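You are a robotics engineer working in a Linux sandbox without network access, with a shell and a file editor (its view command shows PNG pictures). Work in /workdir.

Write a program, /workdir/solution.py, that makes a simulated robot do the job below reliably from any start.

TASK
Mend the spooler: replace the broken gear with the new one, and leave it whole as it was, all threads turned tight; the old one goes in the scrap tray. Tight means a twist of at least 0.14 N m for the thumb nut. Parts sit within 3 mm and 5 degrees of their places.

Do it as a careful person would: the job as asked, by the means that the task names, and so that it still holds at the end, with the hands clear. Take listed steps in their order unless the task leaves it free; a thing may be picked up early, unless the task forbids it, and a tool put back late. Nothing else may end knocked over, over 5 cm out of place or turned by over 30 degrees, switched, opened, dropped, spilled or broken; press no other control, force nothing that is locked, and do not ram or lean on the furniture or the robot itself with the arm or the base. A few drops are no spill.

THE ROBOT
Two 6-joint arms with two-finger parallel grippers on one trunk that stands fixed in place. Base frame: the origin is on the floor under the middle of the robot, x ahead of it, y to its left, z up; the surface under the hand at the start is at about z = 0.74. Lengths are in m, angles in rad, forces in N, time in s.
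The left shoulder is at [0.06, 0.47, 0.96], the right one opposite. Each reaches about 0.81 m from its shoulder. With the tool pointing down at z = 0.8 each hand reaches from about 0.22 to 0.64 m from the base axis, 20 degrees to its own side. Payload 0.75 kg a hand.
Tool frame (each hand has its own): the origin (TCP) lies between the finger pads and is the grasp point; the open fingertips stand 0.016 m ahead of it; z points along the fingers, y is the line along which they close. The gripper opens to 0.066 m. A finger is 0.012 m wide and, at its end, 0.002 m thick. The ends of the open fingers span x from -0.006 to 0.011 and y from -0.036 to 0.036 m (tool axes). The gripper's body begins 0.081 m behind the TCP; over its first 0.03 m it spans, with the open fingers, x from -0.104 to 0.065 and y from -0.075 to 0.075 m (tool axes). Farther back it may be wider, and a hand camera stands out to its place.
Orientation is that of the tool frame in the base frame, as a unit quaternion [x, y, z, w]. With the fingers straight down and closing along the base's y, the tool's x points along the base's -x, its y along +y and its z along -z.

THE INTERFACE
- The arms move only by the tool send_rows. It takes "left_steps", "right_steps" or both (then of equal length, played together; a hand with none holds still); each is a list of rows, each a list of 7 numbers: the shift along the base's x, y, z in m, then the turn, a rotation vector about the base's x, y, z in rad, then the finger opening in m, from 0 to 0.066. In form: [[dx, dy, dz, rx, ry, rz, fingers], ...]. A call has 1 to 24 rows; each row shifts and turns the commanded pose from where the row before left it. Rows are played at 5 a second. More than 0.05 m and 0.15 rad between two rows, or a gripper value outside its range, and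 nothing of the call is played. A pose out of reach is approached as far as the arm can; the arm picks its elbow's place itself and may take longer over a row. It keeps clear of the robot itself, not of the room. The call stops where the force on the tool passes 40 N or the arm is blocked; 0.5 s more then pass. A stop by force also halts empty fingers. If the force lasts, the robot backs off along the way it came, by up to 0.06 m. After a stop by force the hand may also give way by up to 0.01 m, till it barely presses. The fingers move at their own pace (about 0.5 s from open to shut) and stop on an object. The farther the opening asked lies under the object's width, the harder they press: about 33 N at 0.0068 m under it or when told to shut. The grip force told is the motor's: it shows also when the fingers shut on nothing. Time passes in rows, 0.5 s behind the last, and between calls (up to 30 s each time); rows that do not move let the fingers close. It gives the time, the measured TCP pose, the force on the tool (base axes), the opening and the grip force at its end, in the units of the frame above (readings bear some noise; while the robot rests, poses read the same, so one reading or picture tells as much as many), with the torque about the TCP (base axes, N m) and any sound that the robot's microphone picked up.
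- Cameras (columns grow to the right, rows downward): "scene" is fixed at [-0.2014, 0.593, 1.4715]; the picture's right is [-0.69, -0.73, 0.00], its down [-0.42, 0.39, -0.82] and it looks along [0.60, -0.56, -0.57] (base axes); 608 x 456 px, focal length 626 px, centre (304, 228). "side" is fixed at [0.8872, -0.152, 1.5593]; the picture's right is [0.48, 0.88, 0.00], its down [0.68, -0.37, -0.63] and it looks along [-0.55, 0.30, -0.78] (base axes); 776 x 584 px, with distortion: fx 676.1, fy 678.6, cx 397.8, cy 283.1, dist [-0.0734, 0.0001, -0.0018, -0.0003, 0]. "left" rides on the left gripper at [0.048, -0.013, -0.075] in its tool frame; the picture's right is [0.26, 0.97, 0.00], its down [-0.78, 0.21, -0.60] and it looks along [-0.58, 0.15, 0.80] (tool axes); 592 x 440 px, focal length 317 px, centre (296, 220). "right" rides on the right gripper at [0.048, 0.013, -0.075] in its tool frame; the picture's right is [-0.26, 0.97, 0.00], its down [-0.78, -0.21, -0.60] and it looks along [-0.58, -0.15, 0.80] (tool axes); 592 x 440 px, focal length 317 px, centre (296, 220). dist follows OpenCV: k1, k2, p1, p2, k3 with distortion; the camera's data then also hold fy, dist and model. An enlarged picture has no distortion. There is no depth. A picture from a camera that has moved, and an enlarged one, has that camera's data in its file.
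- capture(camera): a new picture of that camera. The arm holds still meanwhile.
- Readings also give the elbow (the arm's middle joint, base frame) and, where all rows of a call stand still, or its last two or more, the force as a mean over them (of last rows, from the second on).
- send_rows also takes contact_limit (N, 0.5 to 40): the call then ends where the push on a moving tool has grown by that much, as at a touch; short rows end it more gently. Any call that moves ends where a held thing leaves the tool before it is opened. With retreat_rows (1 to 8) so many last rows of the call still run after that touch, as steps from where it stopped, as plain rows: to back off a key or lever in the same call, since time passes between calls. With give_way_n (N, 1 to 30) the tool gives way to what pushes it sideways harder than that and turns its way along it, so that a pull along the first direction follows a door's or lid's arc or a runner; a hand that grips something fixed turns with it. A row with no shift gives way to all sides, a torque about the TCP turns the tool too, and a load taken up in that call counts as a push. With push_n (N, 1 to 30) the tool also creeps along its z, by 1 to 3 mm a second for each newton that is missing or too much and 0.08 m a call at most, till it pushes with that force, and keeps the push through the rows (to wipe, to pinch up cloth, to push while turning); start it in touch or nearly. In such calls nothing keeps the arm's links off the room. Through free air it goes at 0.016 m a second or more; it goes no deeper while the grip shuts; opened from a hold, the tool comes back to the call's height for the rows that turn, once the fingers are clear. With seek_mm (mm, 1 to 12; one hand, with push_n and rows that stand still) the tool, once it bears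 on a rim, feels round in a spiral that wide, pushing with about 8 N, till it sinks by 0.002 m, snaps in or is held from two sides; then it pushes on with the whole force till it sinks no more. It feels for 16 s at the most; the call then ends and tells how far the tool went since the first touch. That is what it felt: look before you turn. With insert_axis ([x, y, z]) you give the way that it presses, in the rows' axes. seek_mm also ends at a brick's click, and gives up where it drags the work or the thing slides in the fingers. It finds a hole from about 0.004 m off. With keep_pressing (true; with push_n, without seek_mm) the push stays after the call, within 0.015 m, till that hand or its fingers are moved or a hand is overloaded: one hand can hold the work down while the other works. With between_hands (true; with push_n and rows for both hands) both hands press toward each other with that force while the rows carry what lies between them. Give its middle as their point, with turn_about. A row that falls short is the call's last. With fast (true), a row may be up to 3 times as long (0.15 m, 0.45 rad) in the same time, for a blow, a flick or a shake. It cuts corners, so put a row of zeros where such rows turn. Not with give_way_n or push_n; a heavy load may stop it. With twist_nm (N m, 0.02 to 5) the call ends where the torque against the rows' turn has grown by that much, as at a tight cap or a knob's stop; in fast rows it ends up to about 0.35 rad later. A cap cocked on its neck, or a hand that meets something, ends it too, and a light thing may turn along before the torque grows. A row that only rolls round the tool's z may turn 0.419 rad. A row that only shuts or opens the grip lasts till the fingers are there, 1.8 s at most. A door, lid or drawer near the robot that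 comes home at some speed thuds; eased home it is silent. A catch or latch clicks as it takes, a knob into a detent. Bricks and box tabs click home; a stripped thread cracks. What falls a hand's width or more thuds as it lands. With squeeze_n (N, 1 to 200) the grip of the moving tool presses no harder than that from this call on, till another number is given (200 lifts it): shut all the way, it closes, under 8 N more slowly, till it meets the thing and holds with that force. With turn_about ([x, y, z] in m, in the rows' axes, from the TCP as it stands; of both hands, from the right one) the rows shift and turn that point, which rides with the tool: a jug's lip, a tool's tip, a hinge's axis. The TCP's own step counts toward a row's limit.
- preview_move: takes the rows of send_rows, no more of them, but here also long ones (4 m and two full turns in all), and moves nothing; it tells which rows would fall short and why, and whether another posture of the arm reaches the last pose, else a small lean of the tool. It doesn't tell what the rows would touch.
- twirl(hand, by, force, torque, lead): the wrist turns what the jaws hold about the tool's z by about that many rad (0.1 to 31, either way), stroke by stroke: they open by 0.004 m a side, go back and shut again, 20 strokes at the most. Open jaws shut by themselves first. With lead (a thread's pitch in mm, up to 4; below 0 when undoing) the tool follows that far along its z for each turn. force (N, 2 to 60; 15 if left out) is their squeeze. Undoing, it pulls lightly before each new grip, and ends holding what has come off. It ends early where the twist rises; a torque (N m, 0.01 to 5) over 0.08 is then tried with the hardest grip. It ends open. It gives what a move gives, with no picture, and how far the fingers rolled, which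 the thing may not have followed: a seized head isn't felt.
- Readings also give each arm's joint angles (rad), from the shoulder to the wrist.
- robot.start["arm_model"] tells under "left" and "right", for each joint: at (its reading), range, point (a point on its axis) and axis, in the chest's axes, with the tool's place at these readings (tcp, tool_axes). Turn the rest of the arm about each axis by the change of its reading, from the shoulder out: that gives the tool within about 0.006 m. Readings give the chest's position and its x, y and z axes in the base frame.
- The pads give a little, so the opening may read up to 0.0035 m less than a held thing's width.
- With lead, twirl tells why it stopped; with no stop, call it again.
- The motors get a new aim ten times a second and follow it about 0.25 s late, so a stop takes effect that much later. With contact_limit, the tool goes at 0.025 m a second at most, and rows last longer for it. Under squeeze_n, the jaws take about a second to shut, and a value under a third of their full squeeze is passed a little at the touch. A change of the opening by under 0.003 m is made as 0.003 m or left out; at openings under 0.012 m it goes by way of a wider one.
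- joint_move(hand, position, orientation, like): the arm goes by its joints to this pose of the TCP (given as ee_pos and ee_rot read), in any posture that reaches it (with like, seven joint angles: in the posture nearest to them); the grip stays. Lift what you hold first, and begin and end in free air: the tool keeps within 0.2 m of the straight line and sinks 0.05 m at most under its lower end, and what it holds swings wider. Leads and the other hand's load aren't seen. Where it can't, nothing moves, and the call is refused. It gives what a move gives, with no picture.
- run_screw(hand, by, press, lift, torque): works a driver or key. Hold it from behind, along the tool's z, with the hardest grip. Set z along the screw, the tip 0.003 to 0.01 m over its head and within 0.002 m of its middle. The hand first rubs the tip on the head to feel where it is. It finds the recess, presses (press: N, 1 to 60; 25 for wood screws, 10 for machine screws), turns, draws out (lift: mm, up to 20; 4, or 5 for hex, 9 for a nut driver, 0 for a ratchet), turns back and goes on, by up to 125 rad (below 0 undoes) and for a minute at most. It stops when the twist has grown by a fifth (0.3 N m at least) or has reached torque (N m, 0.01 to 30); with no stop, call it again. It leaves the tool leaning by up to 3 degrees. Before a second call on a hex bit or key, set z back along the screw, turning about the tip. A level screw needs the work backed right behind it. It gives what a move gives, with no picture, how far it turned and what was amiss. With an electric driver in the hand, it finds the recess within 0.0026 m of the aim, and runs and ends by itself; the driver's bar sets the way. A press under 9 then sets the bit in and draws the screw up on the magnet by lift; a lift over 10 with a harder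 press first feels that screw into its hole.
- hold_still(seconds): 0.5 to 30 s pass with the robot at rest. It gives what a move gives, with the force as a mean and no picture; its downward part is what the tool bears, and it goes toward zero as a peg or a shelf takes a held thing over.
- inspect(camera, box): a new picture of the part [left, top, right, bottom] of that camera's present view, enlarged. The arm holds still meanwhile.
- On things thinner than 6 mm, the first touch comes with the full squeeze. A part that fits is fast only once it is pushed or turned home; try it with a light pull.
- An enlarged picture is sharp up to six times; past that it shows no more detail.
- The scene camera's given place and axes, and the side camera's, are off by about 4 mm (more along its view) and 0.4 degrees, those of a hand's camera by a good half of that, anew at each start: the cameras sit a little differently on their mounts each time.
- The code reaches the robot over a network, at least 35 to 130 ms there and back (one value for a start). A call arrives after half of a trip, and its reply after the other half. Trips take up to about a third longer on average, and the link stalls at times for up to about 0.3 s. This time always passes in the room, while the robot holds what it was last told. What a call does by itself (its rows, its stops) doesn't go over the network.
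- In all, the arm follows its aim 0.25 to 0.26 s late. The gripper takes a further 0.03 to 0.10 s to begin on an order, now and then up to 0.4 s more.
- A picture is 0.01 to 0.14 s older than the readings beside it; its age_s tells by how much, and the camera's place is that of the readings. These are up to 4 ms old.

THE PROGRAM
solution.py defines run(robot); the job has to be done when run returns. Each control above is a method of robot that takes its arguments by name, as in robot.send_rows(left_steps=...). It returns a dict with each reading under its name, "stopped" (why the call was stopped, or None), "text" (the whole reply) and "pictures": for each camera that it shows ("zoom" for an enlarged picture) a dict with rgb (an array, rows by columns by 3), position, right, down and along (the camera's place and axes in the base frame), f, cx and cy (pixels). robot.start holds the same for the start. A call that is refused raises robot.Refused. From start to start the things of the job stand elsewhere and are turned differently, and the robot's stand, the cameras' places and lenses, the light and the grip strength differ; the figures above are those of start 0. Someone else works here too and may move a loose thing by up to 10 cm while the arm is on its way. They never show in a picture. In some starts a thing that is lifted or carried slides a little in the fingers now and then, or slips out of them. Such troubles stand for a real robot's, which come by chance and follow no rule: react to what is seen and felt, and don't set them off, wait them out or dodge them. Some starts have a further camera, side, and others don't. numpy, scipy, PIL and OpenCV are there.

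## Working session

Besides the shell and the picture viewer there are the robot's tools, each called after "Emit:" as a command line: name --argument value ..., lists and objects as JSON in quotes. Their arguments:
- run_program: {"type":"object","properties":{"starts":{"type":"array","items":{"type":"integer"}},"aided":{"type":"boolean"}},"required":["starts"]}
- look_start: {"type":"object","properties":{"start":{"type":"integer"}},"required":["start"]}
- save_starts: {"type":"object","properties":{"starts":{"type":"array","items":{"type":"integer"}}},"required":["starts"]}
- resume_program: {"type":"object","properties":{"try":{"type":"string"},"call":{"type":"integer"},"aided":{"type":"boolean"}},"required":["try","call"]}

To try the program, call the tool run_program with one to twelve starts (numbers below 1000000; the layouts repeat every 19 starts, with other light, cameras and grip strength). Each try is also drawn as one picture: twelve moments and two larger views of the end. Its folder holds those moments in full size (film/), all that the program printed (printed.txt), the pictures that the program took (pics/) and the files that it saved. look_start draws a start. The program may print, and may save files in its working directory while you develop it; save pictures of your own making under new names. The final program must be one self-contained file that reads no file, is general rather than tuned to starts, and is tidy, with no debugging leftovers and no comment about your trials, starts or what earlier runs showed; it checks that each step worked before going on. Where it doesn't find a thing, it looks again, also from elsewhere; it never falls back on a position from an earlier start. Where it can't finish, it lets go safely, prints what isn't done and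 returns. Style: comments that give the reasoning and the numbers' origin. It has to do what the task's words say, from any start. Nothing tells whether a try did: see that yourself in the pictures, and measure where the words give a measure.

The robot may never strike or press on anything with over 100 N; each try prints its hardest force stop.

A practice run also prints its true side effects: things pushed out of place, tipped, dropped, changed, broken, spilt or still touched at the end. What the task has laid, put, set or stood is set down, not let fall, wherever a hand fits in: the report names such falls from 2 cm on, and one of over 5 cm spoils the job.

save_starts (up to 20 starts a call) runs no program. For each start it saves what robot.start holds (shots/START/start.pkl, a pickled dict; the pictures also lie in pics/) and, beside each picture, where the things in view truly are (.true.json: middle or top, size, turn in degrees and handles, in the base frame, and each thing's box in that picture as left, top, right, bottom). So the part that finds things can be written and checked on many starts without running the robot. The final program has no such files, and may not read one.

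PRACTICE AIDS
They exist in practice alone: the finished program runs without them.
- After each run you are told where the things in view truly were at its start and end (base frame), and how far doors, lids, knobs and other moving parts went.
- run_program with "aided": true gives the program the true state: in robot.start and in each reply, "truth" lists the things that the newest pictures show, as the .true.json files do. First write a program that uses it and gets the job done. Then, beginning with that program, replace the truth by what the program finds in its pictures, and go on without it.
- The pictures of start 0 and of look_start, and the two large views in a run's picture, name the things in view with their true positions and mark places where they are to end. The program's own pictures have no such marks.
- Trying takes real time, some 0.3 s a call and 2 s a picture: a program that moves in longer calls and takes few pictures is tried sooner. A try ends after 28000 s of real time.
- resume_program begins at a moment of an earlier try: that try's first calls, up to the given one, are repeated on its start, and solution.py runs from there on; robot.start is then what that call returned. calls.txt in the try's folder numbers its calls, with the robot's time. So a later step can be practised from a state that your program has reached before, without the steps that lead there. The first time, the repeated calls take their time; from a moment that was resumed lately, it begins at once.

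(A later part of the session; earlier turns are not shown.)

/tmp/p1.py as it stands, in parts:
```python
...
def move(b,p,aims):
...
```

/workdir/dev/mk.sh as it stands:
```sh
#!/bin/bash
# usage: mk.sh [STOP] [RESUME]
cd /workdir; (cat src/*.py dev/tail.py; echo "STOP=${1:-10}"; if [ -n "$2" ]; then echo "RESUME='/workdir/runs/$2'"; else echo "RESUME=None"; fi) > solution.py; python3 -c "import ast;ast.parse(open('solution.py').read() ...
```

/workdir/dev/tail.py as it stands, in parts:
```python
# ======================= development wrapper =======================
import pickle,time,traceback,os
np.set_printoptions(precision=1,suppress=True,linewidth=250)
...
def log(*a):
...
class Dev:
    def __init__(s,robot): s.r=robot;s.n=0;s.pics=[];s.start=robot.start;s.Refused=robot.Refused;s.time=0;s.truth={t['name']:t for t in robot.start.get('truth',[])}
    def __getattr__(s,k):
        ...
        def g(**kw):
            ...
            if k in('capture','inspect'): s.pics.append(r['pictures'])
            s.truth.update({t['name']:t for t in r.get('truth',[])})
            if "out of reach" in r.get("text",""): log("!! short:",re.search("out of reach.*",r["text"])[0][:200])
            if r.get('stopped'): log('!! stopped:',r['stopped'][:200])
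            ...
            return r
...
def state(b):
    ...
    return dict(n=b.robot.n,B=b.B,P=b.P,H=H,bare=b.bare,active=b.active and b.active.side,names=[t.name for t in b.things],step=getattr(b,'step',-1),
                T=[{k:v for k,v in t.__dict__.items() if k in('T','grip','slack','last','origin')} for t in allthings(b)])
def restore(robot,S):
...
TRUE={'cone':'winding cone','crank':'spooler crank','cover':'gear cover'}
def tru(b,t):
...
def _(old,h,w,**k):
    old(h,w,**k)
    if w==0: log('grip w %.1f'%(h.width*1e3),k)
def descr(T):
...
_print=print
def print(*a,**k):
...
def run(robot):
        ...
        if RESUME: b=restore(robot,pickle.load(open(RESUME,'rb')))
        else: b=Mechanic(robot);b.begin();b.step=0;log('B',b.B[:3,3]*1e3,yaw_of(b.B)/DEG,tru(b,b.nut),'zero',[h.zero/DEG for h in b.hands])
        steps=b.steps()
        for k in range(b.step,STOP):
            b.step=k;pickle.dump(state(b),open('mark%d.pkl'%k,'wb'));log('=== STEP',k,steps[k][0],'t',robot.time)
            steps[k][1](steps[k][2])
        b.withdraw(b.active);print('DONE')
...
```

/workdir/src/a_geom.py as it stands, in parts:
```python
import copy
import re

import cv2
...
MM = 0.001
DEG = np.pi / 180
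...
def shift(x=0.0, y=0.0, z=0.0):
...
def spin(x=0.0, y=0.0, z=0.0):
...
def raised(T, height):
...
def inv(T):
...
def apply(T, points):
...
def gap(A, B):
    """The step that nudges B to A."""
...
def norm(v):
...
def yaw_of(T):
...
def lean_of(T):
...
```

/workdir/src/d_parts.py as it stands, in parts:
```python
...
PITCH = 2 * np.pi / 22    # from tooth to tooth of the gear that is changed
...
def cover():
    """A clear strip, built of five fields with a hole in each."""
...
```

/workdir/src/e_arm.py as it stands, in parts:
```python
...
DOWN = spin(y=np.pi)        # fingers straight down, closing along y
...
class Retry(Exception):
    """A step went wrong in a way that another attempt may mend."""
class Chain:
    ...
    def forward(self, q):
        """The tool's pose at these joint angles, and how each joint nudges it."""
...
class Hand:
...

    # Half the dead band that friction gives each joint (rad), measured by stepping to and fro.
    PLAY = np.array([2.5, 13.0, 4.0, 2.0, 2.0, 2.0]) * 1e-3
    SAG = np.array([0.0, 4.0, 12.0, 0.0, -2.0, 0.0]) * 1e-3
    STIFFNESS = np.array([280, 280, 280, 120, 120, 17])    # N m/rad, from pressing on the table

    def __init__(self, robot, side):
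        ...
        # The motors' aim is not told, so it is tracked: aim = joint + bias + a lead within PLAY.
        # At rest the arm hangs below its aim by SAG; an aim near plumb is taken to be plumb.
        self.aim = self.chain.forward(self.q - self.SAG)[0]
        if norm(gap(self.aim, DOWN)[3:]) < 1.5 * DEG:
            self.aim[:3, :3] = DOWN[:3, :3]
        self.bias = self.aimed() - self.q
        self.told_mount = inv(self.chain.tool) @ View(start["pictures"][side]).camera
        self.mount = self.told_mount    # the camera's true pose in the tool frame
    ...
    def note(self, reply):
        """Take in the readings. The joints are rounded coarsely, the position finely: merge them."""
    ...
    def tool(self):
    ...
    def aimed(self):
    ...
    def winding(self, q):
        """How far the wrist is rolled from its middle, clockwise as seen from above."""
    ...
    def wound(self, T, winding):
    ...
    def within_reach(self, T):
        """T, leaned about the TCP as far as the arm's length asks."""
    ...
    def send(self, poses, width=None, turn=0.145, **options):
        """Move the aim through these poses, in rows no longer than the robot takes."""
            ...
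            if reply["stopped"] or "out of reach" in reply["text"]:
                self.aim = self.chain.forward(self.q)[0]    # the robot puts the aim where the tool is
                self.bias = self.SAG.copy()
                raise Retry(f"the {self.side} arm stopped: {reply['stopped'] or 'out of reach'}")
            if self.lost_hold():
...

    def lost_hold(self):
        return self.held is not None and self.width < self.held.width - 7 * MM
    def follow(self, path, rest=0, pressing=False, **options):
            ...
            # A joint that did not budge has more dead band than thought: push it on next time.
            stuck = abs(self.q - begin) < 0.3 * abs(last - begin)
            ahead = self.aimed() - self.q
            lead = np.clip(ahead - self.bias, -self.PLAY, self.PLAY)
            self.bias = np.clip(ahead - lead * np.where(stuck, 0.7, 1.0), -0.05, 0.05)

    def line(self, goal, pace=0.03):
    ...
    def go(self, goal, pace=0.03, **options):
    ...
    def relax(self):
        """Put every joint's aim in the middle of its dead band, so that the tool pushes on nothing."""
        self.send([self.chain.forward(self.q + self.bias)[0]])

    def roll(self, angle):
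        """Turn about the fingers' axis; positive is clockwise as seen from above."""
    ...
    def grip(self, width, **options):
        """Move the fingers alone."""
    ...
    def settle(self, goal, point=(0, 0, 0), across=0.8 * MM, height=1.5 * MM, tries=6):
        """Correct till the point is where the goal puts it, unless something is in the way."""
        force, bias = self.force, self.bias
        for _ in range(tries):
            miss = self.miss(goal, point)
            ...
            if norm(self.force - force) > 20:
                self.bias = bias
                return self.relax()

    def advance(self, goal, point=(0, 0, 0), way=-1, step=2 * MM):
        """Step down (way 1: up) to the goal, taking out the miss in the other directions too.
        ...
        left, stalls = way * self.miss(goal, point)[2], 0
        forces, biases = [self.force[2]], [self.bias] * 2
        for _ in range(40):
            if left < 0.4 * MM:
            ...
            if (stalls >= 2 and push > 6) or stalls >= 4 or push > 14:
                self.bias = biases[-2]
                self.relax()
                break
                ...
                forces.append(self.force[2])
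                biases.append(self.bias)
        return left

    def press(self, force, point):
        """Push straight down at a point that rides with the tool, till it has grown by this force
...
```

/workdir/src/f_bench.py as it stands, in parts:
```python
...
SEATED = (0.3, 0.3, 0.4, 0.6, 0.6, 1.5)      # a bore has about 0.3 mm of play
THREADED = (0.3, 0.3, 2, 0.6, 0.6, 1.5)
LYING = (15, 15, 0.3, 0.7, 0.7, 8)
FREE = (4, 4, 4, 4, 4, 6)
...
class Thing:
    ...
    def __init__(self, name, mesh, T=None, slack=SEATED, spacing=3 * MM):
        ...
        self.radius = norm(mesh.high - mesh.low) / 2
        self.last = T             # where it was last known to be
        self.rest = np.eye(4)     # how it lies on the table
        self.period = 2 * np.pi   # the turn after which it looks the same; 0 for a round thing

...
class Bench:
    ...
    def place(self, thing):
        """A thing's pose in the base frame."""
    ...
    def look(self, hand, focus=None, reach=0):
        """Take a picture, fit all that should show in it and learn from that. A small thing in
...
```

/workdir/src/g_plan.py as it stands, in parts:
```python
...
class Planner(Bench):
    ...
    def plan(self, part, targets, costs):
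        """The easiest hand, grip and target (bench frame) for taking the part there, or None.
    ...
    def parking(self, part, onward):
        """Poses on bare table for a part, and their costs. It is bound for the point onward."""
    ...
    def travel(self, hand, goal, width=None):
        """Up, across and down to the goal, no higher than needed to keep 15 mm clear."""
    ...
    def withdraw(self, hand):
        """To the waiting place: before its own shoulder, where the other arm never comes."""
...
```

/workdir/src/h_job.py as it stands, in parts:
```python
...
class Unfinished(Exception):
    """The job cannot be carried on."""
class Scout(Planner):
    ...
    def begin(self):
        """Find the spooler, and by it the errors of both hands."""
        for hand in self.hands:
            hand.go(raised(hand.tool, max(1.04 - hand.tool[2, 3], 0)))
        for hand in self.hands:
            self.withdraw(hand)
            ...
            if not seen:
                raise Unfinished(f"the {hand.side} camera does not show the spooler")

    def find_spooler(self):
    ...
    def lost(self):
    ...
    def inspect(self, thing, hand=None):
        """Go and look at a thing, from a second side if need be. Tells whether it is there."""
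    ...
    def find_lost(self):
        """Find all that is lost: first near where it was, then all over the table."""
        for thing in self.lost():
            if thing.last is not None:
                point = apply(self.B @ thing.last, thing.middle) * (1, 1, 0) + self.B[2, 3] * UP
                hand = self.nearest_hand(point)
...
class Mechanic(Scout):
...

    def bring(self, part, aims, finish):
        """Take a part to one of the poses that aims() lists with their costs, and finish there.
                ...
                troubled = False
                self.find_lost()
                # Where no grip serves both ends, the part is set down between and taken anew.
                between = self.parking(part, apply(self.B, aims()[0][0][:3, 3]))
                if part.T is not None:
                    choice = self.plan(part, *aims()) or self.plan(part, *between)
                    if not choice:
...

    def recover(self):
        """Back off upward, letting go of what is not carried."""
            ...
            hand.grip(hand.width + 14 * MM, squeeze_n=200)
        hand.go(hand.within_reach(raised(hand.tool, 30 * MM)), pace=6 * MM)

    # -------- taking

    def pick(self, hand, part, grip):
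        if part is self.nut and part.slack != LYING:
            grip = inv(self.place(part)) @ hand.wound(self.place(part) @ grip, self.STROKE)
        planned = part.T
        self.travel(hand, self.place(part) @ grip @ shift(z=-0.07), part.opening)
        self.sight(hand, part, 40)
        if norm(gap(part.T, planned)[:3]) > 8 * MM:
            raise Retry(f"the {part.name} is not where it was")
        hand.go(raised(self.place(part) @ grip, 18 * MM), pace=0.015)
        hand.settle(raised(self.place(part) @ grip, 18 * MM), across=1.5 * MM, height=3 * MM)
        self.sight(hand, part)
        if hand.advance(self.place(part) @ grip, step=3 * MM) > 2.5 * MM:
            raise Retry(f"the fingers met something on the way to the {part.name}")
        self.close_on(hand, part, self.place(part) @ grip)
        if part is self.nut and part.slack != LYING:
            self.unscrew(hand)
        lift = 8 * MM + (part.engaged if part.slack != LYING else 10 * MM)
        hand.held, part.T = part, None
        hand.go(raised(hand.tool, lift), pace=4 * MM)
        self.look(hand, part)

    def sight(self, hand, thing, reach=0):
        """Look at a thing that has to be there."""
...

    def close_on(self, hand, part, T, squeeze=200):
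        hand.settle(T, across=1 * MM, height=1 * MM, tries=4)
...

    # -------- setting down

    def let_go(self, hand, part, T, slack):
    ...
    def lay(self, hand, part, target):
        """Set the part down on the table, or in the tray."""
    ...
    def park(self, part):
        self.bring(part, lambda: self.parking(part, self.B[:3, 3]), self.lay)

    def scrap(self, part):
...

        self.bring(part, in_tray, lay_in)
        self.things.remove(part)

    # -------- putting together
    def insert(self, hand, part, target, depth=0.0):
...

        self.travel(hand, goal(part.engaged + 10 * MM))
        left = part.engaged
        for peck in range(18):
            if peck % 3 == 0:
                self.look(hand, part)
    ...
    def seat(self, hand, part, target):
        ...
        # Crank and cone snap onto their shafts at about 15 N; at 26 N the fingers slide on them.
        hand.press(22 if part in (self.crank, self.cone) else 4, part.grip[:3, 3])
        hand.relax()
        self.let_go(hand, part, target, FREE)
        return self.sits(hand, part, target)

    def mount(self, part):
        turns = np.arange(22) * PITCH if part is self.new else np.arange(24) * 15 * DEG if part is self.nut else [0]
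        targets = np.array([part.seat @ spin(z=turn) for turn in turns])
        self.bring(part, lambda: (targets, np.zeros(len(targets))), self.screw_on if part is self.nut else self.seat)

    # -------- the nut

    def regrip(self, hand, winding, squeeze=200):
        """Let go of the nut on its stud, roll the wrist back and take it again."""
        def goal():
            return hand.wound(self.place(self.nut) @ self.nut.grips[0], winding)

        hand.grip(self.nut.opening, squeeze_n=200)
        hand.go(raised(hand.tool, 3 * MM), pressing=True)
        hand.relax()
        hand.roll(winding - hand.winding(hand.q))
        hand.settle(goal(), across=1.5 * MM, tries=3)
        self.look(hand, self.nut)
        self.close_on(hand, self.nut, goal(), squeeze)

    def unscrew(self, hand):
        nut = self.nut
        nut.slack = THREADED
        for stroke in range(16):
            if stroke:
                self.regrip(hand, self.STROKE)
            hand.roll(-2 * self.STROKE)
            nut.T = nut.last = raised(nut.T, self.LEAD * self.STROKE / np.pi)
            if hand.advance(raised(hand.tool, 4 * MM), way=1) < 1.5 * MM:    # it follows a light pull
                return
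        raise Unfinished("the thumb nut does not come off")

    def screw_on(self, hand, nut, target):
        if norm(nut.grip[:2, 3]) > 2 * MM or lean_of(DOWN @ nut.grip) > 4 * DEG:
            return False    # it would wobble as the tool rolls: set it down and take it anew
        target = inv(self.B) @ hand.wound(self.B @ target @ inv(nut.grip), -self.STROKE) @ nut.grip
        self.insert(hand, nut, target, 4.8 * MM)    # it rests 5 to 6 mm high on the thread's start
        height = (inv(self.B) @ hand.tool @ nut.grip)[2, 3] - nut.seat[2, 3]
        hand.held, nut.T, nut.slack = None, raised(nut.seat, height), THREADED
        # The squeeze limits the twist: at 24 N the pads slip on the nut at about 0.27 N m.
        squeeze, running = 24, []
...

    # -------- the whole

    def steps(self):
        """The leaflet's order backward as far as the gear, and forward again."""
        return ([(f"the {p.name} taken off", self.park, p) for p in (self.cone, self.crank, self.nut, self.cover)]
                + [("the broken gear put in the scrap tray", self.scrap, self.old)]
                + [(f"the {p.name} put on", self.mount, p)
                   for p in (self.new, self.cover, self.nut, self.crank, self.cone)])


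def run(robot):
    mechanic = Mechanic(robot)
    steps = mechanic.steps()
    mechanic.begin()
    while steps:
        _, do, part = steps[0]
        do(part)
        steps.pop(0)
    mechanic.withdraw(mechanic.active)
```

```bash
cd /workdir && python3 - <<'E'
import re
p='src/e_arm.py';s=open(p).read()
s=s.replace('''    # Half the dead band that friction gives each joint (rad), measured by stepping to and fro.
    PLAY = np.array([2.5, 13.0, 4.0, 2.0, 2.0, 2.0]) * 1e-3
    SAG = np.array([0.0, 4.0, 12.0, 0.0, -2.0, 0.0]) * 1e-3
''','''    # Half the dead band that friction gives each joint (rad), measured by stepping to and fro,
    # and how far the aim is ahead of the joint in the middle of that band.
    PLAY = np.array([2.0, 14.0, 5.0, 1.5, 2.0, 1.5]) * 1e-3
    SAG = np.array([0.0, -16.0, -8.0, 0.0, 0.0, 0.0]) * 1e-3
''')
s=s.replace('''        # At rest the arm hangs below its aim by SAG; an aim near plumb is taken to be plumb.
        self.aim = self.chain.forward(self.q - self.SAG)[0]
        if norm(gap(self.aim, DOWN)[3:]) < 1.5 * DEG:
            self.aim[:3, :3] = DOWN[:3, :3]
        self.bias = self.aimed() - self.q
''','''        self.aim, self.bias = self.chain.tool, self.SAG
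''')
s=s.replace('''                self.aim = self.chain.forward(self.q)[0]    # the robot puts the aim where the tool is
                self.bias = self.SAG.copy()
''','''                self.aim = self.chain.forward(self.q)[0]    # the robot puts the aim about where the tool is
''')
s=s.replace('''    def lost_hold(self):''','''    def anchor(self, rise):
        """Go up by a joint move. Rows only shift the aim; this sets it to a pose that is known."""
        T = self.within_reach(raised(self.chain.forward(self.q)[0], rise))
        self.note(self.robot.joint_move(hand=self.side, position=T[:3, 3].tolist(),
                                        orientation=Rotation.from_matrix(T[:3, :3]).as_quat().tolist(),
                                        like=np.insert(self.q, 2, 0).tolist()))
        self.aim, self.bias = T, self.SAG

    def lost_hold(self):''')
s=s.replace('''            stuck = abs(self.q - begin) < 0.3 * abs(last - begin)
            ahead = self.aimed() - self.q
            lead = np.clip(ahead - self.bias, -self.PLAY, self.PLAY)
            self.bias = np.clip(ahead - lead * np.where(stuck, 0.7, 1.0), -0.05, 0.05)
''','''            stuck = abs(self.q - begin) < 0.3 * abs(last - begin)
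            short = self.aimed() - self.q - self.bias - lead
            change = np.where(stuck, short + 0.3 * lead, 0.5 * short * (last != begin))
            self.bias = np.clip(self.bias + change, self.SAG - 0.04, self.SAG + 0.04)
''')
s=s.replace('''        self.send([self.chain.forward(self.q + self.bias)[0]])
''','''        self.bias = np.clip(self.bias, self.SAG - 0.005, self.SAG + 0.005)
        self.send([self.chain.forward(self.q + self.bias)[0]])
''')
s=s.replace('''        force, bias = self.force, self.bias
''','''        force = self.force
''')
s=s.replace('''                self.bias = bias
                return self.relax()''','''                return self.relax()''')
s=s.replace('''        forces, biases = [self.force[2]], [self.bias] * 2
''','''        forces = [self.force[2]]
''')
s=s.replace('''                self.bias = biases[-2]
''','').replace('''                biases.append(self.bias)
''','')
open(p,'w').write(s)

p='src/f_bench.py';s=open(p).read()
s=s.replace('''        self.last = T             # where it was last known to be
''','''        self.last = T             # where it was last known to be
        self.haunts = []          # poses, with their slack, that it may have dropped into
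''')
open(p,'w').write(s)

p='src/h_job.py';s=open(p).read()
s=s.replace('''        for hand in self.hands:
            hand.go(raised(hand.tool, max(1.04 - hand.tool[2, 3], 0)))
''','''        for hand in self.hands:
            hand.anchor(max(1.04 - hand.tool[2, 3], 10 * MM))
''')
s=s.replace('''                raise Unfinished(f"the {hand.side} camera does not show the spooler")
''','''                raise Retry(f"the {hand.side} camera does not show the spooler")
        return True
''')
s=s.replace('''        """Find all that is lost: first near where it was, then all over the table."""
        for thing in self.lost():
            if thing.last is not None:
''','''        """Find all that is lost: first where it may have dropped back, then near where it was,
        then all over the table."""
        for thing in self.lost():
            for T, slack in thing.haunts:
                if thing.T is None and norm(gap(T, thing.last)[:2]) < 25 * MM:
                    thing.T, thing.slack = T, slack
                    self.inspect(thing)
            if thing.T is None and thing.last is not None:
''')
a=s.index('    def bring(self, part, aims, finish):');b=s.index('    def recover(self):')
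s=s[:a]+'''    def persist(self, attempt):
        """Repeat an attempt till it tells of success. Whatever goes wrong, the next one starts
        from what is then seen and felt."""
        troubled = False
        for _ in range(12):
            try:
                if troubled:
                    self.recover()
                troubled = False
                if attempt():
                    return
            except (Retry, self.robot.Refused) as trouble:
                print("Trying again:", trouble)
                troubled = True
        raise Unfinished("too many attempts have failed")

    def bring(self, part, aims, finish):
        """Take a part to one of the poses that aims() lists with their costs, and finish there."""
        self.find_lost()
        # Where no grip serves both ends, the part is set down between and taken anew.
        between = self.parking(part, apply(self.B, aims()[0][0][:3, 3]))
        if part.T is not None:
            choice = self.plan(part, *aims()) or self.plan(part, *between)
            if not choice:
                raise Unfinished(f"no grip reaches the {part.name}")
            self.pick(choice[0], part, choice[1])
            self.find_lost()
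        choice = self.plan(part, *aims())
        if choice and finish(choice[0], part, choice[2]):
            return True
        if part.T is None:
            choice = self.plan(part, *between)
            if not choice:
                raise Unfinished(f"no place to set down the {part.name}")
            self.lay(choice[0], part, choice[2])
        return False

'''+s[b:]
s=s.replace('''        hand.go(hand.within_reach(raised(hand.tool, 30 * MM)), pace=6 * MM)

    # -------- taking
''','''        hand.go(hand.within_reach(raised(hand.tool, 30 * MM)), pace=6 * MM)
        hand.anchor(10 * MM)

    # -------- taking
''')
a=s.index('    def pick(self, hand, part, grip):');b=s.index('    def sight(self')
s=s[:a]+'''    def pick(self, hand, part, grip):
        threaded = part is self.nut and part.slack != LYING
        self.reach_for(hand, part, self.nut_grip(hand, self.STROKE) if threaded else grip)
        if threaded:
            self.unscrew(hand)
        else:
            hand.held, part.T = part, None
        hand.go(raised(hand.tool, 8 * MM + (part.engaged if part.slack != LYING else 10 * MM)), pace=4 * MM)
        self.look(hand, part)

    def reach_for(self, hand, part, grip, squeeze=200):
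        planned = part.T
        self.travel(hand, self.place(part) @ grip @ shift(z=-0.07), part.opening)
        self.sight(hand, part, 40)
        if norm(gap(part.T, planned)[:3]) > 8 * MM:
            raise Retry(f"the {part.name} is not where it was")
        hand.go(raised(self.place(part) @ grip, 18 * MM), pace=0.015)
        hand.settle(raised(self.place(part) @ grip, 18 * MM), across=1.5 * MM, height=3 * MM)
        self.sight(hand, part)
        self.close_on(hand, part, self.place(part) @ grip, squeeze)

'''+s[b:]
a=s.index('    def close_on(self');b=s.index('    # -------- setting down')
s=s[:a]+'''    def close_on(self, hand, part, T, squeeze):
        left = hand.advance(T, step=3 * MM)
        if left > 2.5 * MM:
            raise Retry(f"the fingers met something on the way to the {part.name}")
        T = raised(T, max(left, 0))
        hand.settle(T, across=1 * MM, height=1.2 * MM, tries=8)
        if norm(gap(T, hand.tool)[:3]) > 3 * MM:
            raise Retry(f"the fingers did not come to rest at the {part.name}")
        hand.relax()
        hand.grip(0, squeeze_n=squeeze)
        part.grip, part.haunts = inv(hand.tool) @ self.place(part), [(part.T, part.slack)]
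        if abs(hand.width - part.width) > 5 * MM:
            part.T = None
            raise Retry(f"the fingers missed the {part.name}")

'''+s[b:]
s=s.replace('''        self.bring(part, lambda: self.parking(part, self.B[:3, 3]), self.lay)
''','''        self.find_lost()
        if part.T is not None and part.slack == LYING:
            return True
        return self.bring(part, lambda: self.parking(part, self.B[:3, 3]), self.lay)
''')
s=s.replace('''        self.bring(part, in_tray, lay_in)
        self.things.remove(part)
''','''        done = self.bring(part, in_tray, lay_in)
        if done:
            self.things.remove(part)
        return done
''')
s=s.replace('''        self.travel(hand, goal(part.engaged + 10 * MM))
        left = part.engaged
''','''        self.travel(hand, goal(part.engaged + 10 * MM))
        part.haunts.append((target, THREADED if part is self.nut else FREE))
        left = part.engaged
''')
s=s.replace('''        hand.press(22 if part in (self.crank, self.cone) else 4, part.grip[:3, 3])
        hand.relax()
        self.let_go(hand, part, target, FREE)
        return self.sits(hand, part, target)
''','''        snaps = part in (self.crank, self.cone)
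        hand.press(22 if snaps else 4, part.grip[:3, 3])
        hand.relax()
        self.let_go(hand, part, target, FREE)
        return self.sits(hand, part, target) and (hand.snapped or not snaps)
''')
a=s.index('    def mount(self, part):');b=s.index('    # -------- the whole')
s=s[:a]+'''    def mount(self, part):
        turns = np.arange(22) * PITCH if part is self.new else np.arange(24) * 15 * DEG if part is self.nut else [0]
        targets = np.array([part.seat @ spin(z=turn) for turn in turns]), np.zeros(len(turns))
        self.find_lost()
        if part.T is not None and part.slack == THREADED:    # an earlier attempt has left it on its stud
            hand = self.plan(part, *targets)[0]
            self.reach_for(hand, part, self.nut_grip(hand, -self.STROKE))
            return self.tighten(hand)
        return self.bring(part, lambda: targets, self.screw_on if part is self.nut else self.seat)

    # -------- the nut

    def nut_grip(self, hand, winding):
        T = self.place(self.nut)
        return inv(T) @ hand.wound(T @ self.nut.grips[0], winding)

    def nut_height(self, hand):
        """How far the nut is above its seat."""
        T = inv(self.B) @ hand.tool @ self.nut.grip if hand.held else self.nut.T
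        return T[2, 3] - self.nut.seat[2, 3]

    def turn_nut(self, hand, angle):
        hand.roll(angle)
        self.nut.T = self.nut.last = raised(self.nut.T, -self.LEAD * angle / (2 * np.pi))

    def regrip(self, hand, winding, squeeze=200):
        """Let go of the nut on its stud, roll the wrist back and take it again. The arm may sink
        by some mm in a roll, so the fingertips are first lifted well clear of the cover."""
        nut = self.nut
        hand.relax()
        hand.grip(nut.opening, squeeze_n=200)
        above = raised(self.place(nut) @ self.nut_grip(hand, hand.winding(hand.q)), 7 * MM)
        hand.settle(above, across=2.5 * MM, height=2 * MM)
        hand.relax()
        hand.roll(winding - hand.winding(hand.q))
        self.look(hand, nut)
        self.close_on(hand, nut, self.place(nut) @ self.nut_grip(hand, winding), squeeze)

    def unscrew(self, hand):
        nut = self.nut
        nut.slack = THREADED
        for stroke in range(16):
            if stroke:
                self.regrip(hand, self.STROKE)
            self.turn_nut(hand, -2 * self.STROKE)
            if self.nut_height(hand) > 5.9 * MM - 0.1 * MM * stroke:    # the thread lets go at about 6 mm
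                # Pull lightly. The fingers may slide instead, so it is the picture that tells.
                hand.advance(raised(hand.tool, 5 * MM), way=1)
                hand.held, on_stud, nut.T = nut, nut.T, None
                if self.look(hand, nut) and self.nut_height(hand) > 8.5 * MM:
                    return
                hand.held, nut.T = None, on_stud
        raise Retry("the thumb nut does not come off")

    def screw_on(self, hand, nut, target):
        if norm(nut.grip[:2, 3]) > 2 * MM or lean_of(DOWN @ nut.grip) > 4 * DEG:
            return False    # it would wobble as the tool rolls: set it down and take it anew
        target = inv(self.B) @ hand.wound(self.B @ target @ inv(nut.grip), -self.STROKE) @ nut.grip
        self.insert(hand, nut, target, 4.8 * MM)    # it rests 5 to 6 mm high on the thread's start
        nut.T, nut.slack, hand.held = raised(nut.seat, self.nut_height(hand)), THREADED, None
        return self.tighten(hand)

    def tighten(self, hand):
        """A stroke lowers the nut by 0.8 mm, and pictures give its height to 0.5 mm. So it is run
        down in whole strokes to 1.6 mm, and from there on with an eye on the twist."""
        nut, idle = self.nut, []
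        for stroke in range(14):
            if stroke:
                self.regrip(hand, -self.STROKE)
            if self.nut_height(hand) > 4 * MM:
                hand.relax()
                hand.press(4, nut.grip[:3, 3])    # a light push lets the thread catch
            if self.nut_height(hand) > 1.6 * MM:
                for _ in range(4):
                    self.turn_nut(hand, self.STROKE / 2)
                    idle.append(hand.twist)
            elif self.turn_home(hand, np.median(idle or [0])):
                self.let_go(hand, nut, nut.T, THREADED)
                if self.look(hand, nut) and abs(self.nut_height(hand)) < 1.2 * MM:
                    nut.T, nut.slack = nut.seat, SEATED
                    return True
                break
        nut.slack = SEATED    # so that the next attempt takes it off and starts it anew
        raise Retry("the thumb nut does not screw home")

    def turn_home(self, hand, idle):
        """One stroke in short pieces; tells whether the nut got tight. Once it bears, the twist
        grows by about 0.35 N m a radian. 0.14 N m is asked; the rest covers friction and the
        reading's noise of 0.03. A weak grip slips earlier, and then a longer mean has to do."""
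        twists = [0] * 10
        while hand.winding(hand.q) < self.STROKE:
            self.turn_nut(hand, 0.05 if max(twists[-2:]) > 0.1 else 0.2)
            twists.append(idle - hand.twist)
            if np.mean(twists[-3:]) > 0.25 or np.mean(twists[-10:]) > 0.2:
                return True
        return False

'''+s[b:]
a=s.index('    def steps(self):')
s=s[:a]+'''    def steps(self):
        """The leaflet's order backward as far as the gear, and forward again."""
        return ([("finding the spooler", self.begin)]
                + [(f"taking off the {part.name}", partial(self.park, part))
                   for part in (self.cone, self.crank, self.nut, self.cover)]
                + [("putting the broken gear in the scrap tray", partial(self.scrap, self.old))]
                + [(f"putting on the {part.name}", partial(self.mount, part))
                   for part in (self.new, self.cover, self.nut, self.crank, self.cone)])


def run(robot):
    mechanic = Mechanic(robot)
    steps = mechanic.steps()
    while steps:
        mechanic.persist(steps[0][1])
        steps.pop(0)
    mechanic.withdraw(mechanic.active)
'''
open(p,'w').write(s)
p='src/a_geom.py';s=open(p).read()
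s=s.replace("import copy\nimport re\n","import copy\nfrom functools import partial\n")
open(p,'w').write(s)

p='dev/tail.py';s=open(p).read()
s=s.replace("import pickle,time,traceback,os","import pickle,time,traceback,os,re")
s=s.replace("'last','origin')","'last','haunts')")
s=s.replace('''        else: b=Mechanic(robot);b.begin();b.step=0;log('B',b.B[:3,3]*1e3,yaw_of(b.B)/DEG,tru(b,b.nut),'zero',[h.zero/DEG for h in b.hands])
        steps=b.steps()
''','''        else: b=Mechanic(robot);b.persist(b.begin);b.step=0;log('B',b.B[:3,3]*1e3,yaw_of(b.B)/DEG,tru(b,b.nut),'zero',[h.zero/DEG for h in b.hands])
        steps=b.steps()[1:]
''').replace("steps[k][1](steps[k][2])","b.persist(steps[k][1])")
s=s.replace("log('grip w %.1f'%(h.width*1e3),k)","log('grip w %.1f'%(h.width*1e3),'force',h.robot.last.get(h.side+'_grasp_force'),k)")
s=s.replace('''            s.truth.update({t['name']:t for t in r.get('truth',[])})
''','''            for t in r.get('truth',[]):
                o=s.truth.get(t['name']);b=s.b;held=[TRUE.get(h.held.name,h.held.name) for h in b.hands if h.held] if b else []
                if held and t['name'] in held: s.carried=t['name']
                elif o and 'centre' in t and norm(np.subtract(o['centre'],t['centre']))>0.008 and (t['name']!=s.carried or t['tilt']>25): log('!! TRUTH moved',t['name'],o['centre'],'->',t['centre'],'yaw',t['yaw'],'tilt',t['tilt'])
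                if not held and t['name']==s.carried: s.carried=None
            s.truth.update({t['name']:t for t in r.get('truth',[])})
''').replace("s.r=robot;s.n=0;","s.r=robot;s.b=s.carried=None;s.n=0;")
s=s.replace("        steps=b.steps()[1:]\n","        steps=b.steps()[1:];robot.b=b\n")
s=s.replace("'_print(*a,**k)'","")
open(p,'w').write(s)
E
dev/mk.sh; grep -n "def _print\|_print" dev/tail.py | head
```

```text
5:np.set_printoptions(precision=1,suppress=True,linewidth=250)
143:_print=print
145:    _print(*a,**k)
```

Emit:
run_program --starts '[1,3,6,9,13,16,18,5,7,10,14,17]' --aided true

```text
start 1: the program ran to its end; ended at 997 s after 756 calls; force stops 0; side effects: none; picture: runs/044_start1/film.png
truly, at the start (base frame, m): crank gear middle [0.47, 0.122, 0.773], turned -90.0 degrees; spindle gear middle [0.47, 0.026, 0.773], turned -90.0 degrees; new gear middle [0.314, -0.072, 0.746], turned -19.0 degrees; gear cover middle [0.47, 0.082, 0.773], turned -90.0 degrees; thumb nut middle [0.47, 0.064, 0.782], turned -90.0 degrees; spooler crank middle [0.47, 0.145, 0.805], turned -90.0 degrees; winding cone middle [0.47, 0.026, 0.826], turned -90.0 degrees; broken gear middle [0.47, 0.064, 0.762], turned -82.0 degrees; scrap tray top [0.338, 0.305, 0.744], turned -51.0 degrees; scrap tray middle [0.338, 0.305, 0.755], turned -51.0 degrees; leaflet middle [0.64, 0.083, 0.873], turned -84.0 degrees
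truly, at the end (base frame, m): crank gear middle [0.47, 0.122, 0.773], turned -90.0 degrees; spindle gear middle [0.47, 0.026, 0.773], turned -90.0 degrees; new gear middle [0.47, 0.064, 0.762], turned -48.0 degrees; gear cover middle [0.47, 0.082, 0.773], turned -90.0 degrees; thumb nut middle [0.374, 0.155, 0.75], turned -92.0 degrees; spooler crank middle [0.329, 0.077, 0.762], turned -87.0 degrees; winding cone middle [0.547, 0.369, 0.788], turned -90.0 degrees; broken gear middle [0.339, 0.303, 0.75], turned 48.0 degrees; scrap tray top [0.338, 0.305, 0.744], turned -51.0 degrees; scrap tray middle [0.338, 0.305, 0.755], turned -51.0 degrees; leaflet middle [0.64, 0.083, 0.873], turned -84.0 degrees
Trying again: the fingers did not come to rest at the thumb nut
Trying again: the left arm stopped: stopped in row 4 (left hand): the held thing left the tool; the commanded pose is now the measured one
Trying again: the thumb nut is not where it was
Trying again: the thumb nut is not where it was
Trying again: the thumb nut is not where it was
Trying again: the thumb nut is not where it was
Trying again: the thumb nut is not where it was
Trying again: the thumb nut is not where it was
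Trying again: the thumb nut is not where it was
Trying again: the thumb nut is not where it was
Trying again: the thumb nut is not where it was
Trying again: the thumb nut is not where it was
Trying again: the thumb nut is not where it was
Trying again: the thumb nut is not where it was
FAILED Unfinished('too many attempts have failed')
calls 756 sim 997 real 646 cpu 64

start 3: the program ran to its end; ended at 16 s after 8 calls; force stops 0; side effects: none; picture: runs/044_start3/film.png
truly, at the start (base frame, m): crank gear middle [0.52, -0.028, 0.773], turned -90.0 degrees; spindle gear middle [0.52, -0.124, 0.773], turned -90.0 degrees; new gear middle [0.393, -0.105, 0.746], turned 82.0 degrees; gear cover middle [0.52, -0.068, 0.773], turned -90.0 degrees; thumb nut middle [0.52, -0.086, 0.782], turned -90.0 degrees; spooler crank middle [0.52, -0.005, 0.805], turned -90.0 degrees; winding cone middle [0.52, -0.124, 0.826], turned -90.0 degrees; broken gear middle [0.52, -0.086, 0.762], turned -82.0 degrees; scrap tray top [0.398, 0.185, 0.744], turned -80.0 degrees; scrap tray middle [0.398, 0.185, 0.755], turned -80.0 degrees
truly, at the end (base frame, m): crank gear middle [0.52, -0.028, 0.773], turned -90.0 degrees; spindle gear middle [0.52, -0.124, 0.773], turned -90.0 degrees; new gear middle [0.393, -0.105, 0.746], turned 82.0 degrees; gear cover middle [0.52, -0.068, 0.773], turned -90.0 degrees; thumb nut middle [0.52, -0.086, 0.782], turned -90.0 degrees; spooler crank middle [0.52, -0.005, 0.805], turned -90.0 degrees; winding cone middle [0.52, -0.124, 0.826], turned -90.0 degrees; broken gear middle [0.52, -0.086, 0.762], turned -82.0 degrees; scrap tray top [0.398, 0.185, 0.744], turned -80.0 degrees; scrap tray middle [0.398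, 0.185, 0.755], turned -80.0 degrees
FAILED KeyError('centre')
calls 8 sim 16 real 9 cpu 0

start 6: the program ran to its end; ended at 150 s after 93 calls; force stops 0; side effects: sp cone is still touched; picture: runs/044_start6/film.png
truly, at the start (base frame, m): crank gear middle [0.37, 0.122, 0.773], turned -90.0 degrees; spindle gear middle [0.37, 0.026, 0.773], turned -90.0 degrees; new gear middle [0.277, -0.091, 0.746], turned 0.0 degrees; gear cover middle [0.37, 0.082, 0.773], turned -90.0 degrees; thumb nut middle [0.37, 0.064, 0.782], turned -90.0 degrees; spooler crank middle [0.37, 0.145, 0.805], turned -90.0 degrees; winding cone middle [0.37, 0.026, 0.826], turned -90.0 degrees; broken gear middle [0.37, 0.064, 0.762], turned -82.0 degrees; scrap tray top [0.331, 0.347, 0.744], turned -97.0 degrees; leaflet middle [0.527, 0.128, 0.873], turned -89.0 degrees; scrap tray middle [0.331, 0.347, 0.755], turned -97.0 degrees
truly, at the end (base frame, m): crank gear middle [0.37, 0.122, 0.773], turned -90.0 degrees; spindle gear middle [0.37, 0.026, 0.773], turned -90.0 degrees; new gear middle [0.277, -0.091, 0.746], turned 0.0 degrees; gear cover middle [0.37, 0.082, 0.773], turned -90.0 degrees; thumb nut middle [0.37, 0.064, 0.782], turned -90.0 degrees; spooler crank middle [0.37, 0.145, 0.805], turned -90.0 degrees; winding cone middle [0.508, 0.436, 1.038], turned -90.0 degrees; broken gear middle [0.37, 0.064, 0.762], turned -82.0 degrees; scrap tray top [0.331, 0.347, 0.744], turned -97.0 degrees; scrap tray middle [0.331, 0.347, 0.755], turned -97.0 degrees; leaflet middle [0.527, 0.128, 0.873], turned -89.0 degrees
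FAILED KeyError('centre')
calls 93 sim 150 real 93 cpu 14

start 9: the program ran to its end; ended at 6 s after 4 calls; force stops 0; side effects: none; picture: runs/044_start9/film.png
truly, at the start (base frame, m): crank gear middle [0.52, -0.028, 0.773], turned -90.0 degrees; spindle gear middle [0.52, -0.124, 0.773], turned -90.0 degrees; new gear middle [0.44, -0.296, 0.746], turned -16.0 degrees; gear cover middle [0.52, -0.068, 0.773], turned -90.0 degrees; thumb nut middle [0.52, -0.086, 0.782], turned -90.0 degrees; spooler crank middle [0.52, -0.005, 0.805], turned -90.0 degrees; winding cone middle [0.52, -0.124, 0.826], turned -90.0 degrees; broken gear middle [0.52, -0.086, 0.762], turned -82.0 degrees; scrap tray top [0.455, 0.178, 0.744], turned -124.0 degrees; scrap tray middle [0.455, 0.178, 0.755], turned -124.0 degrees; leaflet middle [0.7, -0.052, 0.873], turned -85.0 degrees
truly, at the end (base frame, m): crank gear middle [0.52, -0.028, 0.773], turned -90.0 degrees; spindle gear middle [0.52, -0.124, 0.773], turned -90.0 degrees; new gear middle [0.44, -0.296, 0.746], turned -16.0 degrees; gear cover middle [0.52, -0.068, 0.773], turned -90.0 degrees; thumb nut middle [0.52, -0.086, 0.782], turned -90.0 degrees; spooler crank middle [0.52, -0.005, 0.805], turned -90.0 degrees; winding cone middle [0.52, -0.124, 0.826], turned -90.0 degrees; broken gear middle [0.52, -0.086, 0.762], turned -82.0 degrees; scrap tray top [0.455, 0.178, 0.744], turned -124.0 degrees; scrap tray middle [0.455, 0.178, 0.755], turned -124.0 degrees
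FAILED KeyError('centre')
calls 4 sim 6 real 5 cpu 0

start 13: the program ran to its end; ended at 921 s after 840 calls; force stops 1, the hardest at 42 N; side effects: none; picture: runs/044_start13/film.png
truly, at the start (base frame, m): crank gear middle [0.47, 0.122, 0.773], turned -90.0 degrees; spindle gear middle [0.47, 0.026, 0.773], turned -90.0 degrees; new gear middle [0.552, 0.023, 0.746], turned 58.0 degrees; gear cover middle [0.47, 0.082, 0.773], turned -90.0 degrees; thumb nut middle [0.47, 0.064, 0.782], turned -90.0 degrees; spooler crank middle [0.47, 0.145, 0.805], turned -90.0 degrees; winding cone middle [0.47, 0.026, 0.826], turned -90.0 degrees; broken gear middle [0.47, 0.064, 0.762], turned -82.0 degrees; scrap tray top [0.374, 0.324, 0.744], turned -65.0 degrees; scrap tray middle [0.374, 0.324, 0.755], turned -65.0 degrees
truly, at the end (base frame, m): crank gear middle [0.47, 0.122, 0.773], turned -89.0 degrees; spindle gear middle [0.47, 0.026, 0.773], turned -90.0 degrees; new gear middle [0.47, 0.064, 0.762], turned -16.0 degrees; gear cover middle [0.47, 0.082, 0.773], turned -90.0 degrees; thumb nut middle [0.47, 0.064, 0.782], turned -26.0 degrees; spooler crank middle [0.47, 0.145, 0.805], turned -90.0 degrees; winding cone middle [0.47, 0.026, 0.826], turned -91.0 degrees; broken gear middle [0.376, 0.324, 0.75], turned 3.0 degrees; scrap tray top [0.374, 0.324, 0.744], turned -65.0 degrees; scrap tray middle [0.374, 0.324, 0.755], turned -65.0 degrees
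Trying again: the left arm stopped: stopped in row 4 (left hand): the force on the tool passed its limit at 42 N (the readings are from after the stop); the commanded pose is now the measured one
DONE
calls 840 sim 921 real 684 cpu 45

start 16: the program ran to its end; ended at 836 s after 810 calls; force stops 0; side effects: none; picture: runs/044_start16/film.png
truly, at the start (base frame, m): crank gear middle [0.37, 0.072, 0.773], turned -90.0 degrees; spindle gear middle [0.37, -0.024, 0.773], turned -90.0 degrees; new gear middle [0.393, 0.178, 0.746], turned 102.0 degrees; gear cover middle [0.37, 0.032, 0.773], turned -90.0 degrees; thumb nut middle [0.37, 0.014, 0.782], turned -90.0 degrees; spooler crank middle [0.37, 0.095, 0.805], turned -90.0 degrees; winding cone middle [0.37, -0.024, 0.826], turned -90.0 degrees; broken gear middle [0.37, 0.014, 0.762], turned -82.0 degrees; scrap tray top [0.232, 0.193, 0.744], turned -109.0 degrees; scrap tray middle [0.232, 0.193, 0.755], turned -109.0 degrees; leaflet middle [0.603, 0.028, 0.873], turned -87.0 degrees
truly, at the end (base frame, m): crank gear middle [0.37, 0.072, 0.773], turned -90.0 degrees; spindle gear middle [0.37, -0.024, 0.773], turned -98.0 degrees; new gear middle [0.37, 0.014, 0.762], turned 98.0 degrees; gear cover middle [0.37, 0.032, 0.773], turned -90.0 degrees; thumb nut middle [0.37, 0.014, 0.782], turned -91.0 degrees; spooler crank middle [0.37, 0.095, 0.805], turned -90.0 degrees; winding cone middle [0.37, -0.024, 0.826], turned -90.0 degrees; broken gear middle [0.233, 0.192, 0.75], turned 169.0 degrees; scrap tray top [0.232, 0.193, 0.744], turned -109.0 degrees; scrap tray middle [0.232, 0.193, 0.755], turned -109.0 degrees
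Trying again: the fingers did not come to rest at the thumb nut
DONE
calls 810 sim 836 real 643 cpu 48

start 18: the program ran to its end; ended at 7 s after 4 calls; force stops 0; side effects: none; picture: runs/044_start18/film.png
truly, at the start (base frame, m): crank gear middle [0.47, 0.122, 0.773], turned -90.0 degrees; spindle gear middle [0.47, 0.026, 0.773], turned -90.0 degrees; new gear middle [0.524, -0.13, 0.746], turned -133.0 degrees; gear cover middle [0.47, 0.082, 0.773], turned -90.0 degrees; thumb nut middle [0.47, 0.064, 0.782], turned -90.0 degrees; spooler crank middle [0.47, 0.145, 0.805], turned -90.0 degrees; winding cone middle [0.47, 0.026, 0.826], turned -90.0 degrees; broken gear middle [0.47, 0.064, 0.762], turned -82.0 degrees; scrap tray top [0.505, 0.278, 0.744], turned -110.0 degrees; scrap tray middle [0.505, 0.278, 0.755], turned -110.0 degrees
truly, at the end (base frame, m): crank gear middle [0.47, 0.122, 0.773], turned -90.0 degrees; spindle gear middle [0.47, 0.026, 0.773], turned -90.0 degrees; new gear middle [0.524, -0.13, 0.746], turned -133.0 degrees; gear cover middle [0.47, 0.082, 0.773], turned -90.0 degrees; thumb nut middle [0.47, 0.064, 0.782], turned -90.0 degrees; spooler crank middle [0.47, 0.145, 0.805], turned -90.0 degrees; winding cone middle [0.47, 0.026, 0.826], turned -90.0 degrees; broken gear middle [0.47, 0.064, 0.762], turned -82.0 degrees; scrap tray top [0.505, 0.278, 0.744], turned -110.0 degrees; scrap tray middle [0.505, 0.278, 0.755], turned -110.0 degrees
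FAILED KeyError('centre')
calls 4 sim 7 real 3 cpu 0

start 5: the program ran to its end; ended at 200 s after 133 calls; force stops 0; side effects: none; picture: runs/044_start5/film.png
truly, at the start (base frame, m): crank gear middle [0.42, 0.072, 0.773], turned -90.0 degrees; spindle gear middle [0.42, -0.024, 0.773], turned -90.0 degrees; new gear middle [0.347, -0.024, 0.746], turned -100.0 degrees; gear cover middle [0.42, 0.032, 0.773], turned -90.0 degrees; thumb nut middle [0.42, 0.014, 0.782], turned -90.0 degrees; spooler crank middle [0.42, 0.095, 0.805], turned -90.0 degrees; winding cone middle [0.42, -0.024, 0.826], turned -90.0 degrees; broken gear middle [0.42, 0.014, 0.762], turned -82.0 degrees; scrap tray top [0.339, 0.252, 0.744], turned -91.0 degrees; scrap tray middle [0.339, 0.252, 0.755], turned -91.0 degrees; leaflet middle [0.608, 0.134, 0.873], turned -91.0 degrees
truly, at the end (base frame, m): crank gear middle [0.42, 0.072, 0.773], turned -90.0 degrees; spindle gear middle [0.42, -0.024, 0.773], turned -90.0 degrees; new gear middle [0.347, -0.024, 0.746], turned -100.0 degrees; gear cover middle [0.42, 0.032, 0.773], turned -90.0 degrees; thumb nut middle [0.42, 0.014, 0.782], turned -90.0 degrees; spooler crank middle [0.42, 0.095, 0.805], turned -90.0 degrees; winding cone middle [0.42, -0.024, 0.826], turned -90.0 degrees; broken gear middle [0.42, 0.014, 0.762], turned -82.0 degrees; scrap tray top [0.339, 0.252, 0.744], turned -91.0 degrees; scrap tray middle [0.339, 0.252, 0.755], turned -91.0 degrees; leaflet middle [0.608, 0.134, 0.873], turned -91.0 degrees
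FAILED Unfinished('not found: the scrap tray')
calls 133 sim 200 real 125 cpu 19

start 7: the program ran to its end; ended at 1433 s after 1379 calls; force stops 0; side effects: none; picture: runs/044_start7/film.png
truly, at the start (base frame, m): crank gear middle [0.42, 0.072, 0.773], turned -90.0 degrees; spindle gear middle [0.42, -0.024, 0.773], turned -90.0 degrees; new gear middle [0.289, -0.001, 0.746], turned -92.0 degrees; gear cover middle [0.42, 0.032, 0.773], turned -90.0 degrees; thumb nut middle [0.42, 0.014, 0.782], turned -90.0 degrees; spooler crank middle [0.42, 0.095, 0.805], turned -90.0 degrees; winding cone middle [0.42, -0.024, 0.826], turned -90.0 degrees; broken gear middle [0.42, 0.014, 0.762], turned -82.0 degrees; scrap tray top [0.378, 0.29, 0.744], turned -83.0 degrees; leaflet middle [0.588, -0.015, 0.873], turned -90.0 degrees; scrap tray middle [0.378, 0.29, 0.755], turned -83.0 degrees
truly, at the end (base frame, m): crank gear middle [0.42, 0.072, 0.773], turned -101.0 degrees; spindle gear middle [0.42, -0.024, 0.773], turned -89.0 degrees; new gear middle [0.42, 0.014, 0.762], turned -131.0 degrees; gear cover middle [0.42, 0.032, 0.773], turned -90.0 degrees; thumb nut middle [0.42, 0.014, 0.782], turned -83.0 degrees; spooler crank middle [0.42, 0.097, 0.805], turned -90.0 degrees; winding cone middle [0.42, -0.024, 0.826], turned -91.0 degrees; broken gear middle [0.38, 0.288, 0.75], turned -75.0 degrees; scrap tray top [0.378, 0.289, 0.744], turned -83.0 degrees; scrap tray middle [0.378, 0.289, 0.755], turned -83.0 degrees
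Trying again: the fingers missed the thumb nut
Trying again: the crank is not where it was
Trying again: the crank does not go on
Trying again: the crank does not go on
DONE
calls 1379 sim 1433 real 1175 cpu 61

start 10: the program ran to its end; ended at 6 s after 4 calls; force stops 0; side effects: none; picture: runs/044_start10/film.png
truly, at the start (base frame, m): crank gear middle [0.47, 0.022, 0.773], turned -90.0 degrees; spindle gear middle [0.47, -0.074, 0.773], turned -90.0 degrees; new gear middle [0.359, -0.131, 0.746], turned -136.0 degrees; gear cover middle [0.47, -0.018, 0.773], turned -90.0 degrees; thumb nut middle [0.47, -0.036, 0.782], turned -90.0 degrees; spooler crank middle [0.47, 0.045, 0.805], turned -90.0 degrees; winding cone middle [0.47, -0.074, 0.826], turned -90.0 degrees; broken gear middle [0.47, -0.036, 0.762], turned -82.0 degrees; scrap tray top [0.467, 0.183, 0.744], turned -118.0 degrees; scrap tray middle [0.467, 0.183, 0.755], turned -118.0 degrees; leaflet middle [0.668, -0.026, 0.873], turned -90.0 degrees
truly, at the end (base frame, m): crank gear middle [0.47, 0.022, 0.773], turned -90.0 degrees; spindle gear middle [0.47, -0.074, 0.773], turned -90.0 degrees; new gear middle [0.359, -0.131, 0.746], turned -136.0 degrees; gear cover middle [0.47, -0.018, 0.773], turned -90.0 degrees; thumb nut middle [0.47, -0.036, 0.782], turned -90.0 degrees; spooler crank middle [0.47, 0.045, 0.805], turned -90.0 degrees; winding cone middle [0.47, -0.074, 0.826], turned -90.0 degrees; broken gear middle [0.47, -0.036, 0.762], turned -82.0 degrees; scrap tray top [0.467, 0.183, 0.744], turned -118.0 degrees; scrap tray middle [0.467, 0.183, 0.755], turned -118.0 degrees
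FAILED KeyError('centre')
calls 4 sim 6 real 3 cpu 0

start 14: the program ran to its end; ended at 575 s after 432 calls; force stops 0; side effects: sp cover is still touched; picture: runs/044_start14/film.png
truly, at the start (base frame, m): crank gear middle [0.47, 0.122, 0.773], turned -90.0 degrees; spindle gear middle [0.47, 0.026, 0.773], turned -90.0 degrees; new gear middle [0.351, 0.066, 0.746], turned 50.0 degrees; gear cover middle [0.47, 0.082, 0.773], turned -90.0 degrees; thumb nut middle [0.47, 0.064, 0.782], turned -90.0 degrees; spooler crank middle [0.47, 0.145, 0.805], turned -90.0 degrees; winding cone middle [0.47, 0.026, 0.826], turned -90.0 degrees; broken gear middle [0.47, 0.064, 0.762], turned -82.0 degrees; scrap tray top [0.362, 0.265, 0.744], turned -83.0 degrees; scrap tray middle [0.362, 0.265, 0.755], turned -83.0 degrees; leaflet middle [0.657, 0.011, 0.873], turned -91.0 degrees
truly, at the end (base frame, m): crank gear middle [0.47, 0.122, 0.773], turned -89.0 degrees; spindle gear middle [0.47, 0.026, 0.773], turned -90.0 degrees; new gear middle [0.351, 0.066, 0.746], turned 50.0 degrees; gear cover middle [0.288, 0.47, 0.91], turned -121.0 degrees; thumb nut middle [0.31, 0.142, 0.746], turned 170.0 degrees; spooler crank middle [0.423, 0.417, 0.762], turned 3.0 degrees; winding cone middle [0.498, 0.401, 0.763], turned -169.0 degrees; broken gear middle [0.47, 0.064, 0.762], turned -82.0 degrees; scrap tray top [0.362, 0.265, 0.744], turned -83.0 degrees; scrap tray middle [0.362, 0.265, 0.755], turned -83.0 degrees
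FAILED Unfinished('not found: the cone')
calls 432 sim 575 real 379 cpu 31

start 17: the program ran to its end; ended at 874 s after 780 calls; force stops 0; side effects: none; picture: runs/044_start17/film.png
truly, at the start (base frame, m): crank gear middle [0.37, 0.172, 0.773], turned -90.0 degrees; spindle gear middle [0.37, 0.076, 0.773], turned -90.0 degrees; new gear middle [0.305, 0.01, 0.746], turned -148.0 degrees; gear cover middle [0.37, 0.132, 0.773], turned -90.0 degrees; thumb nut middle [0.37, 0.114, 0.782], turned -90.0 degrees; spooler crank middle [0.37, 0.195, 0.805], turned -90.0 degrees; winding cone middle [0.37, 0.076, 0.826], turned -90.0 degrees; broken gear middle [0.37, 0.114, 0.762], turned -82.0 degrees; scrap tray top [0.304, 0.416, 0.744], turned -93.0 degrees; scrap tray middle [0.304, 0.416, 0.755], turned -93.0 degrees; leaflet middle [0.56, 0.179, 0.873], turned -102.0 degrees
truly, at the end (base frame, m): crank gear middle [0.37, 0.172, 0.773], turned -90.0 degrees; spindle gear middle [0.37, 0.076, 0.773], turned -90.0 degrees; new gear middle [0.37, 0.114, 0.762], turned -132.0 degrees; gear cover middle [0.37, 0.132, 0.773], turned -90.0 degrees; thumb nut middle [0.37, 0.114, 0.782], turned -77.0 degrees; spooler crank middle [0.37, 0.195, 0.805], turned -90.0 degrees; winding cone middle [0.37, 0.076, 0.826], turned -88.0 degrees; broken gear middle [0.305, 0.415, 0.75], turned 5.0 degrees; scrap tray top [0.305, 0.415, 0.744], turned -93.0 degrees; scrap tray middle [0.305, 0.415, 0.755], turned -93.0 degrees
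DONE
calls 780 sim 874 real 618 cpu 50
```

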